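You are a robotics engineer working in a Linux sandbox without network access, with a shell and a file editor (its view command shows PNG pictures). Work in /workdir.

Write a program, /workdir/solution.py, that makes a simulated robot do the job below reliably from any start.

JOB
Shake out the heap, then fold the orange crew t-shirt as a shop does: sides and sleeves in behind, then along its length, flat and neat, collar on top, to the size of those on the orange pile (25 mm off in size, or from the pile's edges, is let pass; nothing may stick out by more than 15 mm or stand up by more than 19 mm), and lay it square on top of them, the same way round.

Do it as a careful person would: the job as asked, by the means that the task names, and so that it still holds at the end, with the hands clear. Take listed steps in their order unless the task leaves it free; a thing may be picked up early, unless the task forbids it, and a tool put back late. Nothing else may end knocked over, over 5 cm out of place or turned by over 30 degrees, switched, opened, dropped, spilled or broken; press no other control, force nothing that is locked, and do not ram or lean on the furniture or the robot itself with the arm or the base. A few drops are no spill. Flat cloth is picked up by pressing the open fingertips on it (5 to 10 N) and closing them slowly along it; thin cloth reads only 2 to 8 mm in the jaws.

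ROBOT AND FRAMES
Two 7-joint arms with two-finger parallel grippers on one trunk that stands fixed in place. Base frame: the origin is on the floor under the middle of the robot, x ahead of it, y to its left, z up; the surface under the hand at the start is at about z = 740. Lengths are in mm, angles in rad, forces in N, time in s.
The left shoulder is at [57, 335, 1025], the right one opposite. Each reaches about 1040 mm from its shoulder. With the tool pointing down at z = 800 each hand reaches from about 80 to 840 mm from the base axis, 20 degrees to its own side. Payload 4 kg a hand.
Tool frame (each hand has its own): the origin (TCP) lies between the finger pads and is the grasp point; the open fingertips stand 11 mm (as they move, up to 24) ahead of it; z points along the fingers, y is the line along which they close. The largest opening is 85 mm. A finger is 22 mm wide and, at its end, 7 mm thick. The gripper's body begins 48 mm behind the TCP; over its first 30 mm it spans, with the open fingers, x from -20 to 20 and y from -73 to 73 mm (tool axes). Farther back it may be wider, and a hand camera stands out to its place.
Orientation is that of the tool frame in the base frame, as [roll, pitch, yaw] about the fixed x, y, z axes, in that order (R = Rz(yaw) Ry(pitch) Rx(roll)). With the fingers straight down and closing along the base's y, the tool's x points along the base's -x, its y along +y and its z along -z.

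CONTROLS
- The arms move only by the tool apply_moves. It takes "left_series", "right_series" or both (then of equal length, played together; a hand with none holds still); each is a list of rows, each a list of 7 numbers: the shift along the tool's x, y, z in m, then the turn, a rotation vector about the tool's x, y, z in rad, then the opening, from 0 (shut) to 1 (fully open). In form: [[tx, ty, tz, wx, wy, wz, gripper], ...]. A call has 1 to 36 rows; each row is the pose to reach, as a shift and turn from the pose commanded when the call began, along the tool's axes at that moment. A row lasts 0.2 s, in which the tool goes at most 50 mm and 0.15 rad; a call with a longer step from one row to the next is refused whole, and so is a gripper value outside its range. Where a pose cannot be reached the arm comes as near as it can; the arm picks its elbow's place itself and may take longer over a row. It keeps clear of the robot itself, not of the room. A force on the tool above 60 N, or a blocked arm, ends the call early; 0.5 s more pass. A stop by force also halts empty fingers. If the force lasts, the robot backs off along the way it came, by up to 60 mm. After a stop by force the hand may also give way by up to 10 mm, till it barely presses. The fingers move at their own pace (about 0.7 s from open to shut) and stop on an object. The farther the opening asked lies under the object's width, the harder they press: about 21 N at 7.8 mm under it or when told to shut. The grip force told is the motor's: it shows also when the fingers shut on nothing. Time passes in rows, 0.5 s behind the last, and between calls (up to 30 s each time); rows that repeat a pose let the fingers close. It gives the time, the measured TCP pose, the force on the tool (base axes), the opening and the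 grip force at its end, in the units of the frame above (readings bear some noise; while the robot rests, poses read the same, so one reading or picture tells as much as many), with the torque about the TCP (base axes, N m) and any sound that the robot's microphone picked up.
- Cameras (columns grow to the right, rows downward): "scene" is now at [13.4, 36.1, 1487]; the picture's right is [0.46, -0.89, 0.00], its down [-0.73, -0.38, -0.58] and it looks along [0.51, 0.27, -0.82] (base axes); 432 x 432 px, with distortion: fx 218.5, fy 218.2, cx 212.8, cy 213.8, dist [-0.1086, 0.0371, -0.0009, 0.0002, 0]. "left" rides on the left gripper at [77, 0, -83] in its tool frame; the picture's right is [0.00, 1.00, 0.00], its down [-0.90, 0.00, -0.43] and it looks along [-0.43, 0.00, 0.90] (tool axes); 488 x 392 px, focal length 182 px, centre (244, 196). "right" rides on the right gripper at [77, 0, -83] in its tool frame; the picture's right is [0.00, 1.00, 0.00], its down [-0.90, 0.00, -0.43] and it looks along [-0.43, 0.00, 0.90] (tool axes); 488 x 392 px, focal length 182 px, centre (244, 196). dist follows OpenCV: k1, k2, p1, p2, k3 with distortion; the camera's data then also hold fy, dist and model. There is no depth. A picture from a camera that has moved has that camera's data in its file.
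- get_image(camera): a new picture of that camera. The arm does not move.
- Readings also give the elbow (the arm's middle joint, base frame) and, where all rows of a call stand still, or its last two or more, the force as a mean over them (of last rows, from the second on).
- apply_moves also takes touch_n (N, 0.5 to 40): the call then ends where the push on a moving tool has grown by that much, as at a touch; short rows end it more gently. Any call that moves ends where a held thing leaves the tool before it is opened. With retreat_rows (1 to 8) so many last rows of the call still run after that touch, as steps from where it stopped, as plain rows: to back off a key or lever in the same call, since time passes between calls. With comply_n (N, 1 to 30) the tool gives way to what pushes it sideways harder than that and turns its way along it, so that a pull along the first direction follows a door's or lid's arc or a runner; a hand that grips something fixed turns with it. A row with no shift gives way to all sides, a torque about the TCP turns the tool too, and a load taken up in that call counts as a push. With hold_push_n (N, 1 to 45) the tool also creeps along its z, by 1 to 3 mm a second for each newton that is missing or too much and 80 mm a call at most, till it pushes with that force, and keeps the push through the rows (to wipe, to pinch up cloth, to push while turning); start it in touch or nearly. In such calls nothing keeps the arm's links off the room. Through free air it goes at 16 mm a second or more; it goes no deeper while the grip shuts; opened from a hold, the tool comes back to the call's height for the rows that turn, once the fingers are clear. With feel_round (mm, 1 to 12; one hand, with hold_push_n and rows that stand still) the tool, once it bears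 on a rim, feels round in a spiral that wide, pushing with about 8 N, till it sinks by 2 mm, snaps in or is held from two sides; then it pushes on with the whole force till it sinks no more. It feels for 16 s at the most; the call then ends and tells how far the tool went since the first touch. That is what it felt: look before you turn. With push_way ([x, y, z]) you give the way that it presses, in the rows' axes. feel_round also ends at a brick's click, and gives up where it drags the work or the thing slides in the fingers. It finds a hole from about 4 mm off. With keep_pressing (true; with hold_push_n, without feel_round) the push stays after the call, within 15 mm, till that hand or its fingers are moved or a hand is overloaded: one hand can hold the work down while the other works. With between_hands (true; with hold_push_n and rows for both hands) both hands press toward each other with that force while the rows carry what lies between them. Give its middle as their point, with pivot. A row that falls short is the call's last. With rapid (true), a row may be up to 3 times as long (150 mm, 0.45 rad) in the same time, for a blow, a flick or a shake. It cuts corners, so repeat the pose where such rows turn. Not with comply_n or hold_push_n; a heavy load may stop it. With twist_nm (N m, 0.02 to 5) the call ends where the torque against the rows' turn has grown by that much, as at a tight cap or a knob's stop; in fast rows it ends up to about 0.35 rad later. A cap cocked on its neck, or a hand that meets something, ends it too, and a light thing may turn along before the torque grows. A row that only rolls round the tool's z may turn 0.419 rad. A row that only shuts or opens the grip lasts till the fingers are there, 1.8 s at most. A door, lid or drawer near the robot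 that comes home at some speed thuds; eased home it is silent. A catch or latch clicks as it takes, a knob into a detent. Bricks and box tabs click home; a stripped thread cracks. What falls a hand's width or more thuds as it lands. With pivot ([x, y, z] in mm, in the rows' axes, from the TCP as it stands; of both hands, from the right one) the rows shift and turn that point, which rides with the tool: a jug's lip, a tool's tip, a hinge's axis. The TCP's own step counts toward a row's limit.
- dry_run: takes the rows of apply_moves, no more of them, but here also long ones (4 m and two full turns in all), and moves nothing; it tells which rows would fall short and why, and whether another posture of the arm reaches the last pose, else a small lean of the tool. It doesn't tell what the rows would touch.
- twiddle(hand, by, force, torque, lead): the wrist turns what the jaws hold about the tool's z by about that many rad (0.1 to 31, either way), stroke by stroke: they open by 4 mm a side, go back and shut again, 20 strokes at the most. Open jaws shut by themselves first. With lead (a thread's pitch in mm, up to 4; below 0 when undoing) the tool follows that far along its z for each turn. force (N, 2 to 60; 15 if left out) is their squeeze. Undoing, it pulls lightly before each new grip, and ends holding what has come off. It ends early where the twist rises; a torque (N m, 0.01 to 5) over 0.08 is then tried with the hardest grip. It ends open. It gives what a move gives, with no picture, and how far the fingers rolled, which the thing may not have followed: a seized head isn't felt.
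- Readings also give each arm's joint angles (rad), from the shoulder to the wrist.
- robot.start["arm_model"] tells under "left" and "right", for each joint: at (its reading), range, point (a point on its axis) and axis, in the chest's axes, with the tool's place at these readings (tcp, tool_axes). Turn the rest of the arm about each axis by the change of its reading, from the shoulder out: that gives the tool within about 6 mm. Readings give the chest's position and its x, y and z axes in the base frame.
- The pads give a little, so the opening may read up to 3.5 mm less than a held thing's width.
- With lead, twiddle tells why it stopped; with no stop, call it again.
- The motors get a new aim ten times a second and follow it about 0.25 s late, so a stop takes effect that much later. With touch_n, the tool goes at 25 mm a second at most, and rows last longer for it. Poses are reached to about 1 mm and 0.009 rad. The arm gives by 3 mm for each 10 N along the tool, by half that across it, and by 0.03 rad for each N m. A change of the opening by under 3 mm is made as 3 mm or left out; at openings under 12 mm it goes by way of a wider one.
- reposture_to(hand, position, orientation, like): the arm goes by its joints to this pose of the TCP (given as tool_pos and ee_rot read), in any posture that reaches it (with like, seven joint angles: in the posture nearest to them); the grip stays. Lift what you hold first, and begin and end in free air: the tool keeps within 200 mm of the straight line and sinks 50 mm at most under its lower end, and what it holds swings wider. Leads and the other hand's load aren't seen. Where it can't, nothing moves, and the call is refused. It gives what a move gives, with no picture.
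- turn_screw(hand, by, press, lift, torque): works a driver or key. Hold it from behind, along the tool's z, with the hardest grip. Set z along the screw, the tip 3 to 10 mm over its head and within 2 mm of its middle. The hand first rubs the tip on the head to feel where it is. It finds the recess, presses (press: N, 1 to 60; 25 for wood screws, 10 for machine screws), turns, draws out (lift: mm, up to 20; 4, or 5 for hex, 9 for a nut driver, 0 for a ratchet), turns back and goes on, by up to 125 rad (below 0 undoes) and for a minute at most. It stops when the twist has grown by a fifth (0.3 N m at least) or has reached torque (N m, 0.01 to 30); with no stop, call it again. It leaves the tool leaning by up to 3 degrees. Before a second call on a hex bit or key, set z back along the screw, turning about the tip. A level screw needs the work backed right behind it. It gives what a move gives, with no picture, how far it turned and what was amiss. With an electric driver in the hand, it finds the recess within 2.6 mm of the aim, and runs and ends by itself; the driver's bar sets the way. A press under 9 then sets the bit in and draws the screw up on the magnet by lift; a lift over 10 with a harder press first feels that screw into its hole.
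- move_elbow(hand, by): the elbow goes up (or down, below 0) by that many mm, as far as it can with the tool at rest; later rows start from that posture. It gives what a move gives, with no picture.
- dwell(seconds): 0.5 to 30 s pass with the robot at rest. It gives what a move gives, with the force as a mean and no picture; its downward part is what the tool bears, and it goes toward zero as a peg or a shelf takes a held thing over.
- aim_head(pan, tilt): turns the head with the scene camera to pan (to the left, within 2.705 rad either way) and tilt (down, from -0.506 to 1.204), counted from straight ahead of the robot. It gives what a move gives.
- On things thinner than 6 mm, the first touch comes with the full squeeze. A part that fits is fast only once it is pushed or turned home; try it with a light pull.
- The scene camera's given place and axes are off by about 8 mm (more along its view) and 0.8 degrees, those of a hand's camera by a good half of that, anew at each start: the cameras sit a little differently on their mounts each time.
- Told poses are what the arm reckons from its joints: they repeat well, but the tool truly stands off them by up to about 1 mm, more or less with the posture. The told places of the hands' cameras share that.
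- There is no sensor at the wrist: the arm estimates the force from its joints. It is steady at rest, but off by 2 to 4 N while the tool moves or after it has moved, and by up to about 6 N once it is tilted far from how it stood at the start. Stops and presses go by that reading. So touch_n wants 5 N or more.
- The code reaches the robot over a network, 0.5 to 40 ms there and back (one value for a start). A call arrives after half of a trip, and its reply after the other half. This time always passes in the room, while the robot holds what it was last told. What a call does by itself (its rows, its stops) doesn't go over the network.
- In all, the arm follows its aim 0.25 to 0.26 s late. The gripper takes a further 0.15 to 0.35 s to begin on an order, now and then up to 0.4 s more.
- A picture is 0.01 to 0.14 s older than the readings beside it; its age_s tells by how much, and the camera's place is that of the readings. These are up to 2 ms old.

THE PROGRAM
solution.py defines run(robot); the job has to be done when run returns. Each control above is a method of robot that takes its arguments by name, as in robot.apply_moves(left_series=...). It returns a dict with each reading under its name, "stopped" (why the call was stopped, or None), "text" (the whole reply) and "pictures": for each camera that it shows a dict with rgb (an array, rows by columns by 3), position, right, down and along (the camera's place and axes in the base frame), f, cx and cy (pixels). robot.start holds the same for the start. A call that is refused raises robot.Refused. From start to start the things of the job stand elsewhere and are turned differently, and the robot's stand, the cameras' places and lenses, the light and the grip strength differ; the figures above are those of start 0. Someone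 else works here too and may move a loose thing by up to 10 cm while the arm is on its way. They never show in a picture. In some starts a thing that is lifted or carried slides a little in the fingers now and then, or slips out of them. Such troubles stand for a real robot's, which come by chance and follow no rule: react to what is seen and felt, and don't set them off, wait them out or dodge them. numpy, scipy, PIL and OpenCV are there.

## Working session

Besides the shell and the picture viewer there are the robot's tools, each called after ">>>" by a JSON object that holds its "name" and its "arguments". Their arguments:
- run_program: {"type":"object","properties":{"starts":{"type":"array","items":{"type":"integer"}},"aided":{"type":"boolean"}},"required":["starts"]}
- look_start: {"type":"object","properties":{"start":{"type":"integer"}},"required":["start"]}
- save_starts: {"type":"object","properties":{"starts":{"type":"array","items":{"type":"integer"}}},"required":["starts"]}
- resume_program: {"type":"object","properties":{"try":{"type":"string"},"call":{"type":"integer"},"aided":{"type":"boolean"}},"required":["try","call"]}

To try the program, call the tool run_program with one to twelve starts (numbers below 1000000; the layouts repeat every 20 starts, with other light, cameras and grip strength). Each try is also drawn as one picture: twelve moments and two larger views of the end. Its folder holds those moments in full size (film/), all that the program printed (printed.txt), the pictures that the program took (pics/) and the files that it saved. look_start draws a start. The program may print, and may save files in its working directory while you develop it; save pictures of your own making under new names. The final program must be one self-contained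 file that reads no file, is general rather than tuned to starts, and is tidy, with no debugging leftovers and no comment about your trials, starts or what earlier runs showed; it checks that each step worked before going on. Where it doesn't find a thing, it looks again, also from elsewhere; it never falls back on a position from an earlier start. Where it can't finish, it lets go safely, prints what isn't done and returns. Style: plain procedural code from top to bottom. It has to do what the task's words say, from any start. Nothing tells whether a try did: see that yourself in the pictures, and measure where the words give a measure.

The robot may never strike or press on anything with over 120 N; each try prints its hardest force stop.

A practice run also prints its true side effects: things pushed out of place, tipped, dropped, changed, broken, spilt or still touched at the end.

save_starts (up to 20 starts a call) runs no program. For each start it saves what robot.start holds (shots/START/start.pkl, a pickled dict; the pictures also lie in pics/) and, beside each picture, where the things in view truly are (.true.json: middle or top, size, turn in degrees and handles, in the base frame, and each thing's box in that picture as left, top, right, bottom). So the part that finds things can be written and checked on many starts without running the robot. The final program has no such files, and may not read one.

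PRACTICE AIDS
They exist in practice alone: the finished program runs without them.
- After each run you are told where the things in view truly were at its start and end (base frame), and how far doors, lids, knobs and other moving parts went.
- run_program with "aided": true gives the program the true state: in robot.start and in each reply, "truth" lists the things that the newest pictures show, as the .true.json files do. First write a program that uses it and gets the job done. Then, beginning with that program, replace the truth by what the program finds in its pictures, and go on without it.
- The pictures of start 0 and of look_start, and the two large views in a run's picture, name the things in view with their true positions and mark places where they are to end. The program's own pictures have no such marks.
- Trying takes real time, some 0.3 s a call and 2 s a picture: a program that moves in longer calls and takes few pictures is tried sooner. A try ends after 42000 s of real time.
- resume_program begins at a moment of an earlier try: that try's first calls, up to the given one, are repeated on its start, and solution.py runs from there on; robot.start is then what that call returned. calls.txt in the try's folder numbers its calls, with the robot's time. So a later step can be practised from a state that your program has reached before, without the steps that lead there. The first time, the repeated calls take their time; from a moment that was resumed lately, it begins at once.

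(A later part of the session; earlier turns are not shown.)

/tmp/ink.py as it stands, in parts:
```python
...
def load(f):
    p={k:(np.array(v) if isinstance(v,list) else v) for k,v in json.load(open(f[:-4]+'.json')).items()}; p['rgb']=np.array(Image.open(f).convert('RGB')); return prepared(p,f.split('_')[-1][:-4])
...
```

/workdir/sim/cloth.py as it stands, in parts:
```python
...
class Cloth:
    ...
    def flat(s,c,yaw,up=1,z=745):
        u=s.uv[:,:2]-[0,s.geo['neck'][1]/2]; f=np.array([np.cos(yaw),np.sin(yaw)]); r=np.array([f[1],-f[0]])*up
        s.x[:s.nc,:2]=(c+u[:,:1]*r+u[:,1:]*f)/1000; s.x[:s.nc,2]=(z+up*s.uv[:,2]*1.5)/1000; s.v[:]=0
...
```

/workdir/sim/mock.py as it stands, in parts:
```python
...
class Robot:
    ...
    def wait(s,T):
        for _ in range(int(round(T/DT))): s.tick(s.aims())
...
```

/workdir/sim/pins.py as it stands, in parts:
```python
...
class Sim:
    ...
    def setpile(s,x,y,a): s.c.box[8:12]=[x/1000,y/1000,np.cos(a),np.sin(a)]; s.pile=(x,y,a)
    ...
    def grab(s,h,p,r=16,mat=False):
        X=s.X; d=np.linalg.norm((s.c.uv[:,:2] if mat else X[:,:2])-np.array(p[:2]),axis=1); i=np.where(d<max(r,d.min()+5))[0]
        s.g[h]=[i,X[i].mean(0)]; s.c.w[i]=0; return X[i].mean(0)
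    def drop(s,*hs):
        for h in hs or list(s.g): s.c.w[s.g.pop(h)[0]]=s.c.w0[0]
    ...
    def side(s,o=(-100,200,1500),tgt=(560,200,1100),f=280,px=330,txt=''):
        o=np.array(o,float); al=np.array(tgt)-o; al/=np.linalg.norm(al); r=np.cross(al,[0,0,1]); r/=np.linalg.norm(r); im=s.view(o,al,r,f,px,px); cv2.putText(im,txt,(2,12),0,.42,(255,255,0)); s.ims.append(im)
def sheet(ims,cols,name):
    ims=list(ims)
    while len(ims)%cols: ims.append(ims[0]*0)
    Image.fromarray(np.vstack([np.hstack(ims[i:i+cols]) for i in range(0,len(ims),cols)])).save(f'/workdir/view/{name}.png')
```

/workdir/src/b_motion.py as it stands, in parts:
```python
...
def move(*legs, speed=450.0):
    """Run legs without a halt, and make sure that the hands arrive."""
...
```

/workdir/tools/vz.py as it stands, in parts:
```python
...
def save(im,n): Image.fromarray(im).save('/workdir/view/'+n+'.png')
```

View /workdir/view/tp.png

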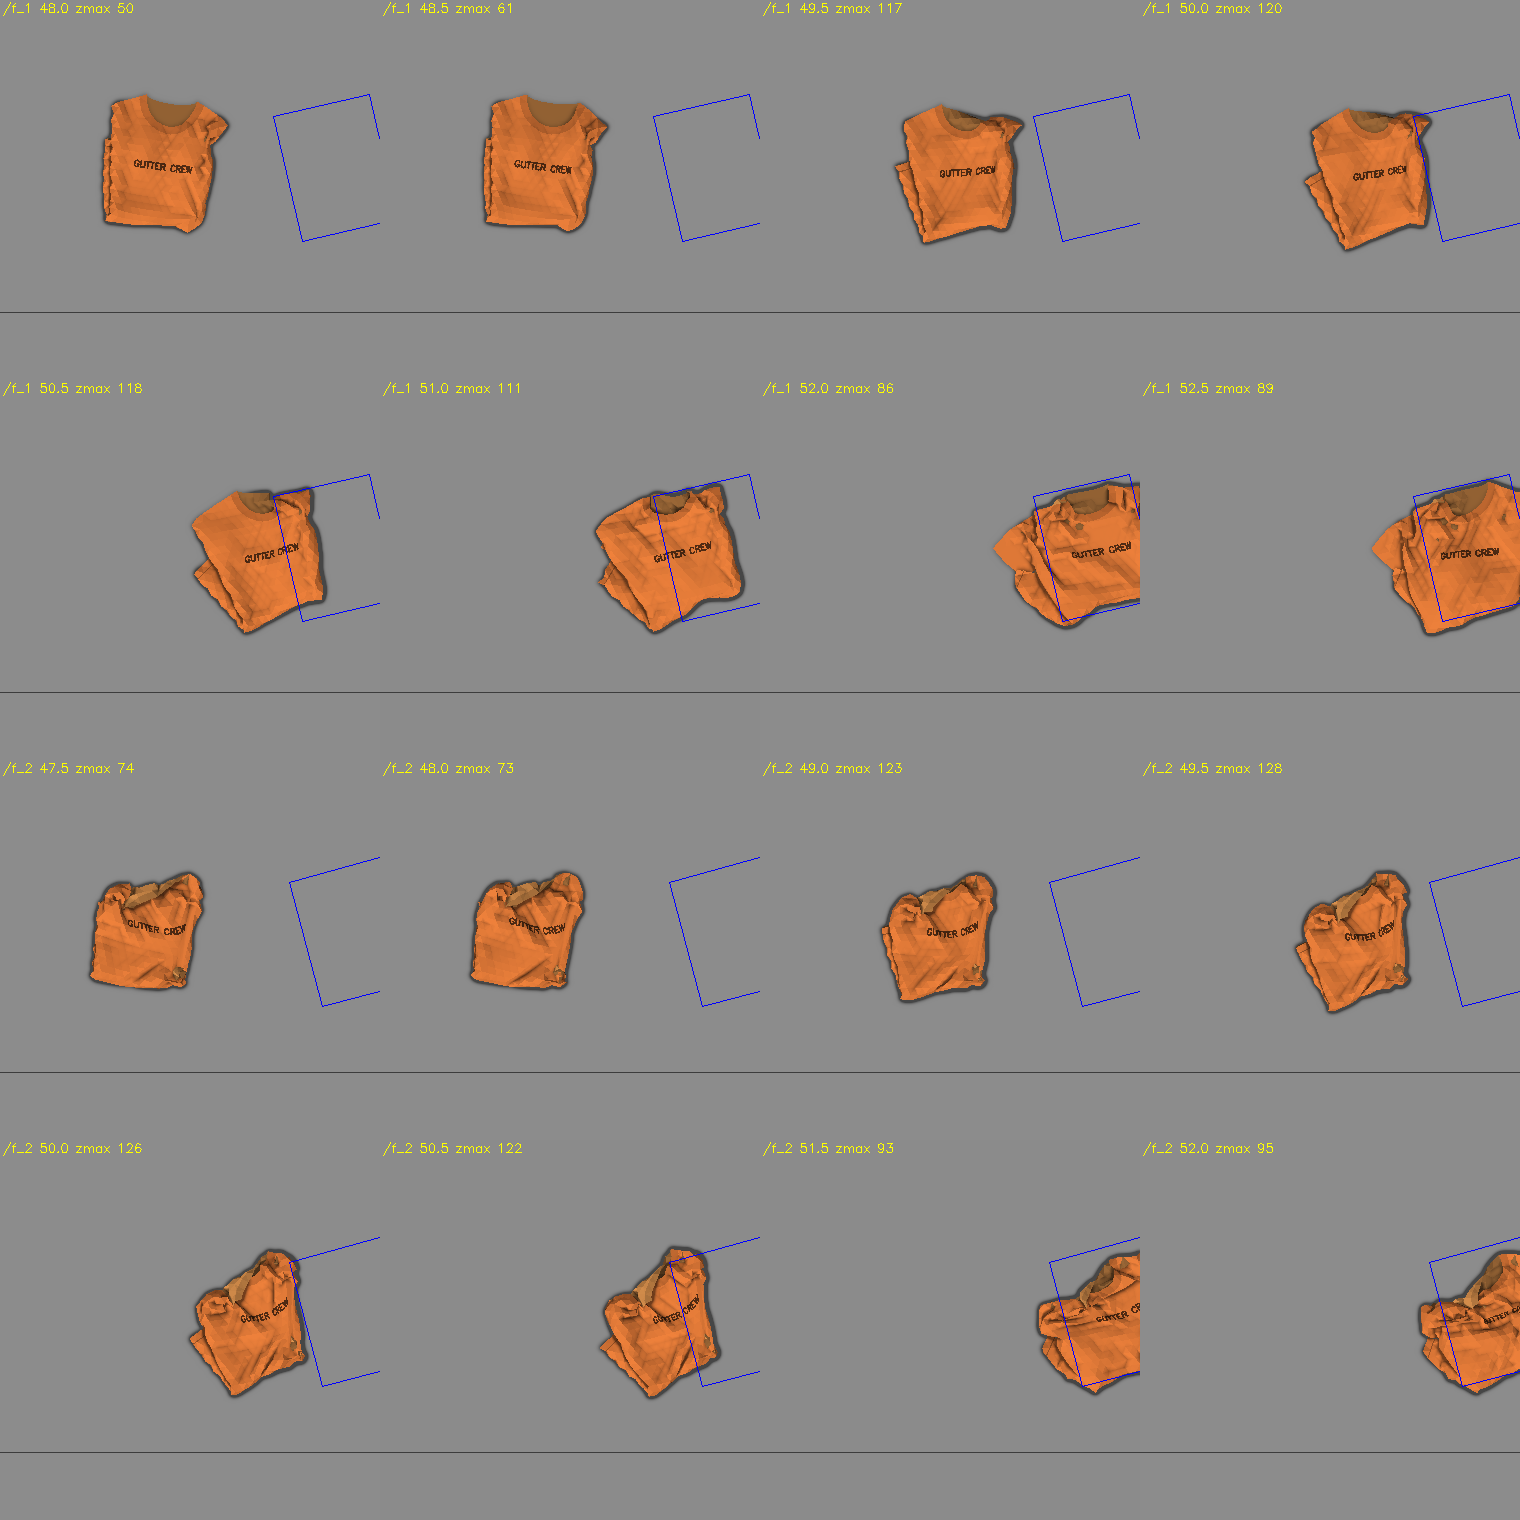

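View /workdir/view/ink.png

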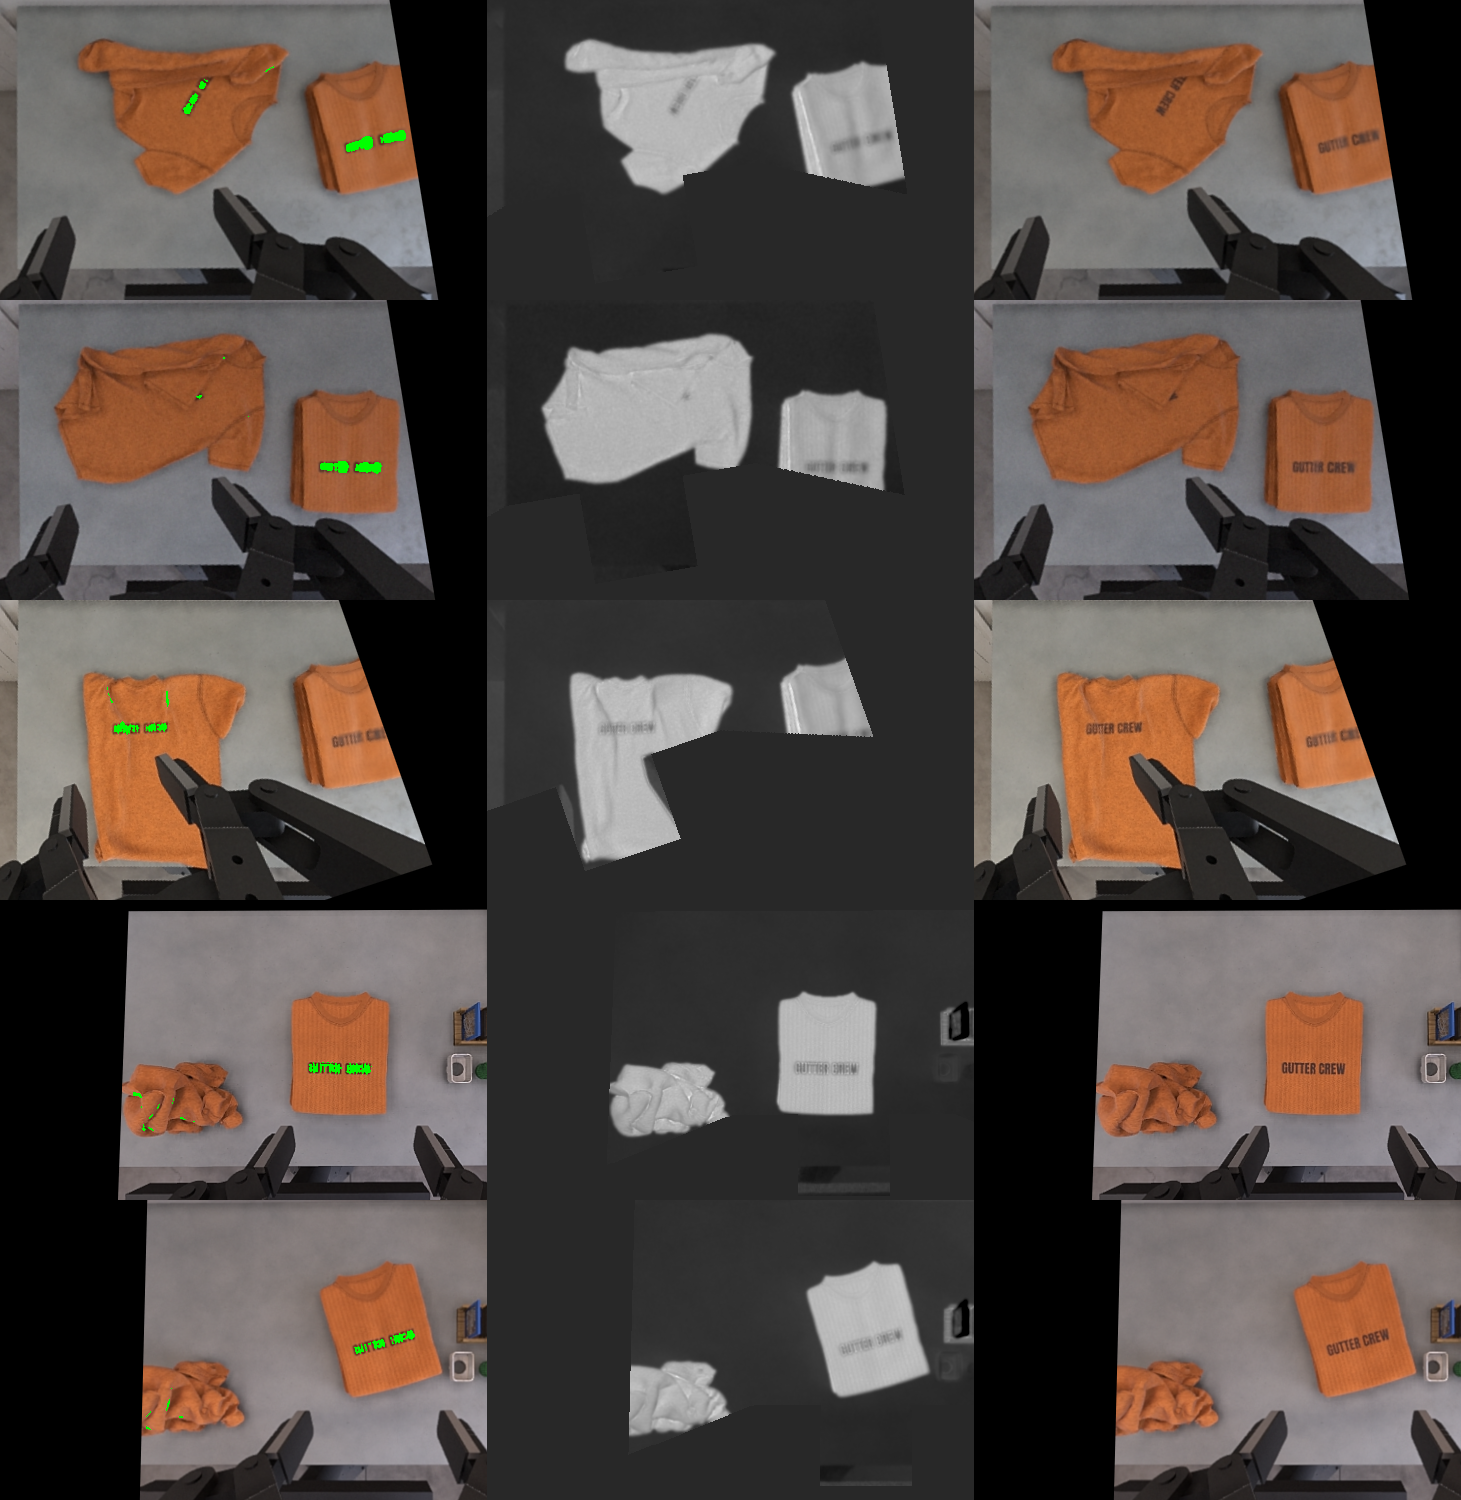

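```bash
cd /workdir; mkdir -p exp; cat > exp/tr.py <<'E'
import sys,os,pickle; sys.path[:0]=['/workdir/sim','/workdir/tools']
import numpy as np, pins, cv2
def arc(S,st,tg,arch,top,sp=350,n=10):
    for ph in np.linspace(0,np.pi,n+1)[1:]:
        S.move(sp,**{h:np.r_[st[h][:2]+(np.array(tg[h])-st[h][:2])*(1-np.cos(ph))/2,740+top+arch*np.linalg.norm(np.array(tg[h])-st[h][:2])/2*np.sin(ph)] for h in st})
def strip(S,line=154):
    S.c.flat(np.array([250+336,300]),np.pi,up=-1); S.wait(.4)
    for s in(1,-1):
        st={'a':S.grab('a',(250+172,300+s*350),12),'b':S.grab('b',(910,300+s*243),12)}
        arc(S,st,{h:(st[h][0],600+2*s*line-st[h][1]) for h in st},.6,14); S.drop(); S.wait(.5)
def squash(S,h,p,r=17):
    X=S.X; d=np.abs(X[:,:2]-p[:2]); i=np.where(np.hypot(*d.T)<r)[0]; S.c.w[i]=0; T=X[i].copy(); z0=T[:,2].min(); T[:,2]=z0+(T[:,2]-z0)*min(1,14/(np.ptp(T[:,2])+1)); S.c.v[i,:3]=(T-X[i])/1000/.2; S.g[h]=[i,T.mean(0)]
def grab2(S,pa,pb,r=17):
    squash(S,'a',np.array(pa,float),r); squash(S,'b',np.array(pb,float),r); S.wait(.2); S.c.v[S.c.w==0]=0
    return {h:S.g[h][1].copy() for h in 'ab'}
def path(S,st,pts,sp):
    for p in pts: S.move(sp,**{h:st[h]+p for h in st})
def stats(S,c):
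    X=S.X; q=X[:,:2]-c; G=np.full((30,30),0.); i=np.clip((q/25+15).astype(int),0,29); np.maximum.at(G,tuple(i.T),X[:,2]); top=G[9:22,10:20]
    return 'x%d..%d y%d..%d h%d/%d'%(q[:,0].min(),q[:,0].max(),q[:,1].min(),q[:,1].max(),np.median(top)-X[:,2].min()*0-(779 if c[1]<0 else 740),X[:,2].max()-(779 if c[1]<0 else 740))
def over(S):
    st=grab2(S,(300,410),(300,190)); path(S,st,[(-10,0,120),(-15,0,290)],250); S.wait(.3); hem=S.X[:,0].max(); up=372-50+17; cx=hem-(672-372-17)
    for ph in(-.2,.3,.7,1,1.3,1.57): S.move(350,**{h:(cx+up*np.sin(ph),st[h][1],766+.88*up*np.cos(ph)) for h in st})
    S.drop(); S.wait(.8)
def run(kind,par,tag):
    S=pins.Sim(**par); f='/tmp/strip_%s.npy'%tag; g='/tmp/pack_%s.npy'%tag
    if not os.path.exists(f): strip(S); np.save(f,S.c.x); over(S); np.save(g,S.c.x)
    S.c.x[:]=np.load(f if kind[0] in'zf' else g); S.c.v[:]=0; S.setpile(600,-230,0); X=S.X; x0,x1=X[:,0].min(),X[:,0].max(); P=np.array([600,-230]); sp=float(kind.split('_')[1]) if '_' in kind else 300
    if kind=='base': S.top((x0/2+x1/2,300),560,300,'base '+stats(S,np.array([x0/2+x1/2,300]))); return S.ims
    if kind[0]=='z':
        st=grab2(S,(300,410),(300,190)); L=620; up=339; cx=600-186+10; hem=cx+283; to=lambda x,y,z,s=sp:S.move(s,**{h:(x,y+st[h][1]-300,z) for h in st})
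        to(380,300,950); to(600,300,1300); to(650,200,779+L+25); to(hem,-230,779+L+25); S.wait(.3); S.side((hem-1300,-230,1400),(hem,-230,1100),500,300)
        to(hem,-230,779+L-5); to(hem-70,-230,779+L-35); to(cx-25,-230,779+up+25)
        for ph in(0,.3,.7,1,1.3,1.57): to(cx+up*np.sin(ph),-230,805+.88*up*np.cos(ph))
    elif kind[0] in 'ef':
        if kind[0]=='f':
            st=grab2(S,(905,400),(905,200)); arc(S,st,{h:(2*(250+372+17)-st[h][0],st[h][1]) for h in st},.8,30); S.drop(); S.wait(.6); X=S.X; x0,x1=X[:,0].min(),X[:,0].max()
        e=x0+16 if kind[0]=='e' else x1-16; w=float(kind[1:4]); st=grab2(S,(e,300+w),(e,300-w),20); L=x1-x0-14; to=lambda x,y,z,s=sp:S.move(s,**{h:(x,y+st[h][1]-300,z) for h in st}); sg=1 if kind[0]=='e' else -1
        for ph in(.4,.8,1.2,1.57): to(e+sg*.8*L*(1-np.cos(ph)),300,765+L*np.sin(ph))
        to(e+sg*.7*L,250,779+L+25); to(786,-230,779+L+25); S.wait(.3); S.side((786-1300,-230,1300),(786,-230,1000),700,300)
        for a,z in((186,L-5),(116,L-35),(186-.52*L,.56*L),(-100,95),(-170,22)): to(600+a,-230,779+z,min(sp,300))
    elif kind[0]=='s':
        L=float(kind[1:4]); st=grab2(S,(x0+L,300+125),(x0+L,300-125),20); to=lambda x,y,z,s=sp:S.move(s,**{h:(x,y+(st[h][1]-300)*1.03,z) for h in st})
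        for ph in(.4,.8,1.2,1.57): to(x0+L-.8*L*(1-np.cos(ph)),300,765+L*np.sin(ph))
        to(x0+.3*L,250,779+L+25); to(424,-230,779+L+25); S.wait(.3); S.side((424,-1500,1200),(424,-230,950),800,300)
        for a,z in((10,L-5),(60,L-25),(.52*L,.6*L),(L-60,85),(L,22)): to(414+a,-230,779+z,min(sp,300))
    S.drop(); S.wait(.8); S.top(P,560,300,kind+' '+stats(S,P)); return S.ims
if __name__=='__main__':
    par=eval(sys.argv[2]); ims=[]
    for k in sys.argv[3:]: ims+=run(k,par,sys.argv[2].replace("'",''))
    pickle.dump(ims,open('/tmp/%s.pkl'%sys.argv[1],'wb'))
E
export OMP_NUM_THREADS=1; time python3 exp/tr.py a "{}" base; (python3 exp/tr.py b "{}" z_300 z_600 e120_300 e120_600 & python3 exp/tr.py c "{}" f120_500 s265_400 s200_400 e075_500; wait); python3 - <<'E'
import sys,pickle; sys.path[:0]=['/workdir/sim','/workdir/tools']; import pins
pins.sheet(sum([pickle.load(open('/tmp/%s.pkl'%k,'rb')) for k in 'bca'],[]),6,'tr')
E
```

```text
real	0m15.051s
user	0m14.992s
sys	0m0.044s
```

```bash
cd /workdir; ls; wc -l src/*.py; ls runs
```

```text
build.sh
data
exp
lg.sh
loc.sh
local
pics
pr.sh
runs
shots
sim
solution.py
src
start0
tools
view
  126 src/a_head.py
  113 src/b_motion.py
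  112 src/c_vision.py
  113 src/d_fit.py
  251 src/e_steps.py
  175 src/f_fold.py
   88 src/g_run.py
   83 src/z_dev.py
 1061 total
002_start1
003_start0
004_start1
004_start10
004_start12
004_start13
004_start16
004_start17
004_start2
004_start3
004_start5
004_start6
004_start7
004_start9
005_start100
005_start101
005_start102
005_start103
005_start104
005_start105
005_start106
005_start107
005_start108
005_start109
005_start110
005_start111
006_start108
007_start108
009_start100
009_start101
009_start102
009_start103
```

View /workdir/view/tr.png

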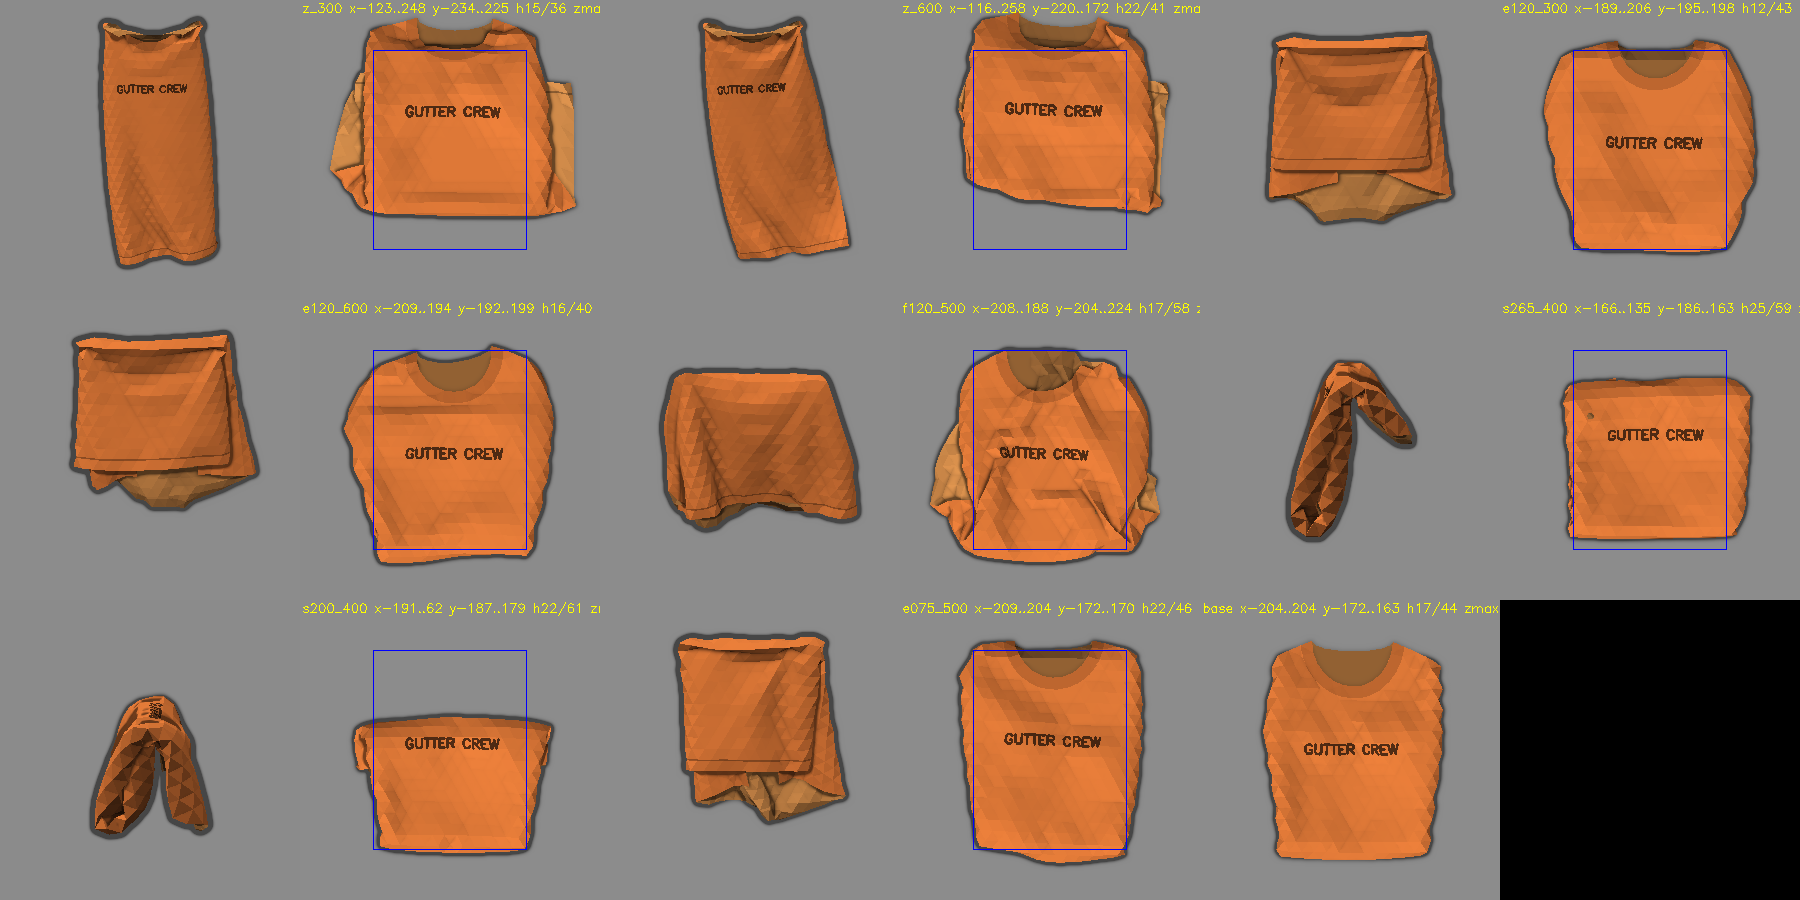

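```bash
cd /workdir; cat src/a_head.py src/b_motion.py src/c_vision.py
```

```text
"""Shake out the heaped t-shirt, fold it as a shop does and lay it on the pile."""

import cv2
import numpy as np
from scipy.ndimage import gaussian_filter1d
from scipy.spatial import cKDTree
from scipy.spatial.transform import Rotation

HANDS = ("left", "right")
OTHER = {"left": "right", "right": "left"}
SIDE = {"left": 1.0, "right": -1.0}
SHOULDER = {"left": np.array([57.0, 335.0, 1025.0]), "right": np.array([57.0, -335.0, 1025.0])}
HAND_LENGTH = 310.0  # from the wrist to the tool's origin
CAMERA_ON_HAND = np.array([77.0, 0.0, -83.0])
JAWS = 85.0
TABLE = 740.0
TABLE_EDGE = 245.0
UP = np.array([0.0, 0.0, 1.0])

state = {}  # the robot, its last reply, each hand's commanded pose, and the pile


class Setback(Exception):
    """A step did not work, so that the shirt has to be looked at afresh."""


# ---------------------------------------------------------------- geometry

def unit(vector):
    vector = np.asarray(vector, float)
    return vector / max(np.linalg.norm(vector), 1e-9)


def heading(angle):
    return np.array([np.cos(angle), np.sin(angle)])


def angle_of(vector):
    return float(np.arctan2(vector[1], vector[0]))


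def wrapped(angle):
    return (angle + np.pi) % (2 * np.pi) - np.pi


def distance(a, b):
    return float(np.linalg.norm(np.subtract(a, b)))


def at_height(spot, z):
    return np.array([spot[0], spot[1], z], float)


def turned(points, angle):
    c, s = np.cos(angle), np.sin(angle)
    return np.asarray(points, float) @ np.array([[c, s], [-s, c]])


def placed(frame, points):
    """Table places of points given in a flat frame."""
    return turned(points, frame["angle"]) + frame["origin"]


def unplaced(frame, points):
    return turned(np.asarray(points, float) - frame["origin"], -frame["angle"])


def rotation(vector):
    return Rotation.from_rotvec(vector).as_matrix()


def turn_between(first, second):
    return Rotation.from_matrix(first.T @ second).as_rotvec()


def azimuth(hand, point):
    return angle_of(np.asarray(point[:2]) - SHOULDER[hand][:2])


def pointing(yaw, lean=0.0, toward=None):
    """Fingers down with the tool's x at yaw, then leant toward a bearing (by default the yaw)."""
    toward = yaw if toward is None else toward
    upright = rotation(yaw * UP) @ np.diag([1.0, -1.0, -1.0])
    return rotation(lean * np.array([np.sin(toward), -np.cos(toward), 0.0])) @ upright


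def wrist_span(hand, point, axes):
    return distance(point - HAND_LENGTH * axes[:, 2], SHOULDER[hand])


def reaching(hand, point, yaw, toward, least=0.0, most=1.55, span=630.0):
    """The orientation with the least lean that keeps the wrist within an easy span."""
    choices = [pointing(yaw, lean, toward) for lean in np.arange(least, most + 0.01, 0.03)]
    return min(choices, key=lambda axes: max(wrist_span(hand, point, axes), span))


def in_air(hand, point, yaw=None, least=0.0):
    """A pose in free air, leaning away from the shoulder as far as the reach asks."""
    point, away = np.asarray(point, float), azimuth(hand, point)
    return {"at": point, "axes": reaching(hand, point, away if yaw is None else yaw, away, least)}


def tips_ahead(width):
    """How far the fingertips stand ahead of the tool's origin at an opening."""
    return 11 + 55 * (np.sqrt(1 - (0.652 - (JAWS - width) / 114) ** 2) - 0.758)


def table_axes(hand, spot, yaw, least=0.0):
    """An orientation with both fingertips level that reaches the spot, its yaw near the one asked."""
    away, point = azimuth(hand, spot), at_height(spot, TABLE + 20)
    off = wrapped(2 * (yaw - away)) / 2
    for share in np.linspace(1, 0, 11):
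        axes = reaching(hand, point, away + share * off, None, least, 1.05, 660.0)
        if wrist_span(hand, point, axes) < 705:
            break
    return axes


def within_reach(hand, spots, reach=975.0):
    spots = np.asarray(spots)
    return (np.linalg.norm(spots - SHOULDER[hand][:2], axis=-1) < reach) & (spots[..., 0] > TABLE_EDGE + 5)


def tips_on(spot, z, axes, width=5.0):
    """The pose in which the lowest edge of the fingertips is at height z over the spot."""
    return {"at": at_height(spot, z + 11 * abs(axes[2, 0])) - tips_ahead(width) * axes[:, 2], "axes": axes}


# ---------------------------------------------------------------- motion

def measured(hand):
    reply = state["reply"]
    return {"at": np.array(reply[hand + "_tool_pos"], float),
            "axes": Rotation.from_euler("xyz", reply[hand + "_ee_rot"]).as_matrix()}


def lag(hand, pose):
    """How far the hand is from a pose, in mm; a radian counts as 150 mm."""
    now = measured(hand)
    return max(distance(now["at"], pose["at"]), 150 * np.linalg.norm(turn_between(now["axes"], pose["axes"])))


def note(reply):
    """Keep a reply; a hand that is not where it was sent goes on from where it is."""
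    state["reply"] = reply
    for hand in HANDS:
        if lag(hand, state[hand]) > 8:
            state[hand].update(measured(hand))


def waypoints(legs, speed):
    """Cut legs into rows. A leg names, for either hand, a new place, axes or opening."""
    hands = [hand for hand in HANDS if any(hand in leg for leg in legs)]
    rows = {hand: [dict(state[hand])] for hand in hands}
    for leg in legs:
        starts = {hand: rows[hand][-1] for hand in hands}
        ends = {hand: {**starts[hand], **leg.get(hand, {})} for hand in hands}
        turns = {hand: turn_between(starts[hand]["axes"], ends[hand]["axes"]) for hand in hands}
        way = max(distance(starts[hand]["at"], ends[hand]["at"]) for hand in hands)
        turn = max(np.linalg.norm(turns[hand]) for hand in hands)
        count = int(np.ceil(max(leg.get("rows", 1), way / (0.2 * leg.get("speed", speed)), turn / 0.3)))
        for hand in hands:
            start, end = starts[hand], ends[hand]
            rows[hand] += [{"at": start["at"] + share * (end["at"] - start["at"]),
                            "axes": start["axes"] @ rotation(share * turns[hand]),
                            "open": start["open"] + share * (end["open"] - start["open"])}
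                           for share in np.arange(1, count + 1) / count]
    return {hand: rows[hand][1:] for hand in hands}


def play(rows, **options):
    """Send one call's rows."""
    series = {}
    for hand, poses in rows.items():
        at, axes = state[hand]["at"], state[hand]["axes"]
        series[hand + "_series"] = [[*(axes.T @ (pose["at"] - at) / 1000).tolist(),
                                     *turn_between(axes, pose["axes"]).tolist(),
                                     float(np.clip(pose["open"] / JAWS, 0, 1))] for pose in poses]
    try:
        reply = state["robot"].apply_moves(**series, **options)
    except state["robot"].Refused as refusal:
        raise Setback("a move was refused: %s" % refusal)
    for hand, poses in rows.items():
        state[hand] = dict(poses[-1])
    note(reply)
    trace(rows, reply)  # DEV
    if reply["stopped"] or not options.get("rapid"):
        for hand in rows:
            state[hand].update(measured(hand))
    if reply["stopped"] and "touch_n" not in options:
        raise Setback("a move was stopped: %s" % reply["stopped"])


def move(*legs, speed=450.0):
    """Run legs without a halt, and make sure that the hands arrive."""
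    rows = waypoints(legs, speed)
    goals = {hand: poses[-1] for hand, poses in rows.items()}
    for first in range(0, len(next(iter(rows.values()))), 36):
        play({hand: poses[first:first + 36] for hand, poses in rows.items()}, rapid=True)
    if max(lag(hand, goals[hand]) for hand in goals) > 10:
        play({hand: poses[:36] for hand, poses in waypoints([goals, {}], 250.0).items()}, rapid=True)
    if max(lag(hand, goals[hand]) for hand in goals) > 40:
        raise Setback("a hand could not get to its place")


def repose(hand, pose):
    """Take the arm to a pose by its joints, with the elbow up and the wrist untwisted."""
    easy = [-SIDE[hand] * azimuth(hand, pose["at"]), 0.3, 0.0, 1.3, 0.0, 1.1, 0.0]
    try:
        note(state["robot"].reposture_to(hand=hand, position=pose["at"].tolist(), like=easy,
                                         orientation=Rotation.from_matrix(pose["axes"]).as_euler("xyz").tolist()))
    except state["robot"].Refused as refusal:  # DEV
        log("REFUSED", refusal)  # DEV
    except state["robot"].Refused:
        pass
    state[hand].update(measured(hand))
    log("repose", hand, state["reply"][hand + "_joint angles"], state[hand]["at"])  # DEV


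def untwist(hand):
    """Bring back an arm that has wound itself toward the end of a joint's range."""
    joints = state["reply"][hand + "_joint angles"]
    if abs(joints[2]) > 1.3 or abs(joints[4]) > 1.7:
        repose(hand, state[hand])


def shifted(hands, shift):
    return {hand: {"at": state[hand]["at"] + shift} for hand in hands}


def holds(hand):
    return state[hand]["open"] == 0 and state["reply"][hand + "_gripper_width"] > 1.0


def carry(hands, *legs, speed=450.0):
    """Move, and make sure that these hands still hold the cloth."""
    move(*legs, speed=speed)
    if not all(holds(hand) for hand in hands):
        raise Setback("the cloth slipped from the fingers")


# ---------------------------------------------------------------- pictures

CELL = 3.0
GRID = np.stack(np.meshgrid(np.arange(150, 1050, CELL), np.arange(-620, 840, CELL), indexing="ij"), -1)
ORANGE = 0.19


def snap(camera):
    """A picture, with how orange each pixel is and which pixels the hand's open fingers leave free."""
    reply = state["robot"].get_image(camera=camera)
    trace_truth(camera, reply)  # DEV
    return prepared(reply["pictures"][camera], camera)


def prepared(picture, camera):
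    colour = cv2.GaussianBlur(picture["rgb"].astype(np.float32), (0, 0), 0.6)
    rows, columns = np.indices(colour.shape[:2])
    below, aside = rows - picture["cy"], np.abs(columns - picture["cx"])
    free = (below < 22 + 0.4 * np.maximum(aside - 115, 0)) | ((aside < 48) & (below < 105)) | (camera == "scene")
    return {**picture, "free": free.astype(np.float32),
            "orange": (colour[..., 0] - colour[..., 2]) / (colour.sum(-1) + 20)}


def pixels(picture, points):
    """Columns and rows at which points appear; off the picture for those that do not."""
    ray = np.asarray(points, float) - picture["position"]
    depth = np.maximum(ray @ picture["along"], 1.0)
    x, y = ray @ picture["right"] / depth, ray @ picture["down"] / depth
    r2 = x * x + y * y
    k1, k2, p1, p2, k3 = picture["dist"] if picture.get("dist") is not None else np.zeros(5)
    gain = 1 + k1 * r2 + k2 * r2 ** 2 + k3 * r2 ** 3
    column = picture["cx"] + picture["f"] * (x * gain + 2 * p1 * x * y + p2 * (r2 + 2 * x * x))
    row = picture["cy"] + picture.get("fy", picture["f"]) * (y * gain + p1 * (r2 + 2 * y * y) + 2 * p2 * x * y)
    return [np.where((depth < 20) | (r2 > 3.5), -9, value).astype(np.float32) for value in (column, row)]


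def orange_at(pictures, points):
    """How orange a grid of points looks in the first picture that shows each; zero where none does."""
    orange = np.zeros(points.shape[:2], np.float32)
    for picture in reversed(pictures):
        place = pixels(picture, points)
        shown = cv2.remap(picture["free"], *place, cv2.INTER_LINEAR) > 0.99
        orange = np.where(shown, cv2.remap(picture["orange"], *place, cv2.INTER_LINEAR), orange)
    return orange


def patches(orange, places, smallest):
    """The orange patches of a grid: outline, area, middle and the places of the lettering on each."""
    cell = distance(places[0, 0], places[0, 1])
    level = max(ORANGE, 0.5 * np.median(orange[orange > ORANGE])) if np.any(orange > ORANGE) else ORANGE
    mask = cv2.morphologyEx((orange > level).astype(np.uint8), cv2.MORPH_OPEN, np.ones((3, 3), np.uint8))
    found = []
    for contour in cv2.findContours(mask, cv2.RETR_EXTERNAL, cv2.CHAIN_APPROX_NONE)[0]:
        filled = cv2.fillPoly(np.zeros_like(mask), [contour], 1)
        if filled.sum() * cell ** 2 > smallest:
            inner = cv2.erode(filled, np.ones((9, 9), np.uint8)) > 0
            pale = inner & (orange < 0.8 * np.median(orange[filled > 0]))
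            found.append({"outline": places[contour[:, 0, 1], contour[:, 0, 0]], "area": filled.sum() * cell ** 2,
                          "middle": places[filled > 0].mean(0), "lettering": places[pale]})
    return found


def level_grid(z):
    return np.concatenate([GRID, np.full(GRID.shape[:2] + (1,), z)], -1)


def shirt_in(pictures, z=TABLE + 4):
    """The shirt as it lies on the table, told apart from the pile."""
    orange = orange_at(pictures, level_grid(z))
    orange[np.all(np.abs(unplaced(state["pile"], GRID)) < state["pile"]["size"] / 2 + [25, 20], -1)] = 0
    found = [patch for patch in patches(orange, GRID, 9000) if patch["middle"][1] > state["pile"]["origin"][1] - 100]
    if not found:
        raise Setback("the shirt is not to be seen on the table")
    return max(found, key=lambda patch: patch["area"])


def hanging_in(picture, below, across):
    """The cloth that hangs in the upright plane through a point, as (offset along across, height)."""
    places = np.stack(np.meshgrid(np.arange(-520, 520, 4.0), np.arange(TABLE - 120, below[2] + 40, 4.0), indexing="ij"), -1)
    points = at_height(below, 0) + places[..., :1] * at_height(across, 0) + places[..., 1:] * UP
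    orange = orange_at([picture], points)
    ray = points - picture["position"]
    for z in (TABLE, state["pile"]["top"]):
        behind = picture["position"][:2] + ray[..., :2] * (z - picture["position"][2]) / np.minimum(ray[..., 2:], -1)
        orange[np.all(np.abs(unplaced(state["pile"], behind)) < state["pile"]["size"] / 2 + 25, -1)] = 0
    found = [patch for patch in patches(orange, places, 9000) if patch["outline"][:, 1].max() > below[2] - 300]
    if not found:
        raise Setback("no cloth hangs from the hands")
    return max(found, key=lambda patch: patch["area"])


def rectangle_of(outline):
    """The frame of an oblong patch: its middle, the bearing of its long side and its size."""
    corners = cv2.boxPoints(cv2.minAreaRect(outline.astype(np.float32))).astype(float)
    long_side = max(corners[1] - corners[0], corners[2] - corners[1], key=np.linalg.norm)
    frame = {"origin": corners.mean(0), "angle": wrapped(2 * angle_of(long_side)) / 2}
    for _ in range(3):
        local = unplaced(frame, outline)
        half = np.ptp(local, axis=0) / 2
        sides = [np.polyfit(*local[(np.abs(local[:, 0]) < 0.7 * half[0]) & (s * local[:, 1] > 0)].T, 1) for s in (-1, 1)]
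        frame = {"origin": placed(frame, [(local[:, 0].min() + local[:, 0].max()) / 2, (sides[0][1] + sides[1][1]) / 2]),
                 "angle": frame["angle"] + (sides[0][0] + sides[1][0]) / 2}
    return {**frame, "size": np.array([2 * half[0], sides[1][1] - sides[0][1]])}


def tip_of(outline, direction, inset):
    """A place to pinch, just inside the outline's farthest point in a direction."""
    tip = outline[np.argmax(outline @ direction)]
    near = outline[np.linalg.norm(outline - tip, axis=1) < 50]
    return tip - inset * unit(unit(tip - near.mean(0)) + 0.5 * np.asarray(direction))
```

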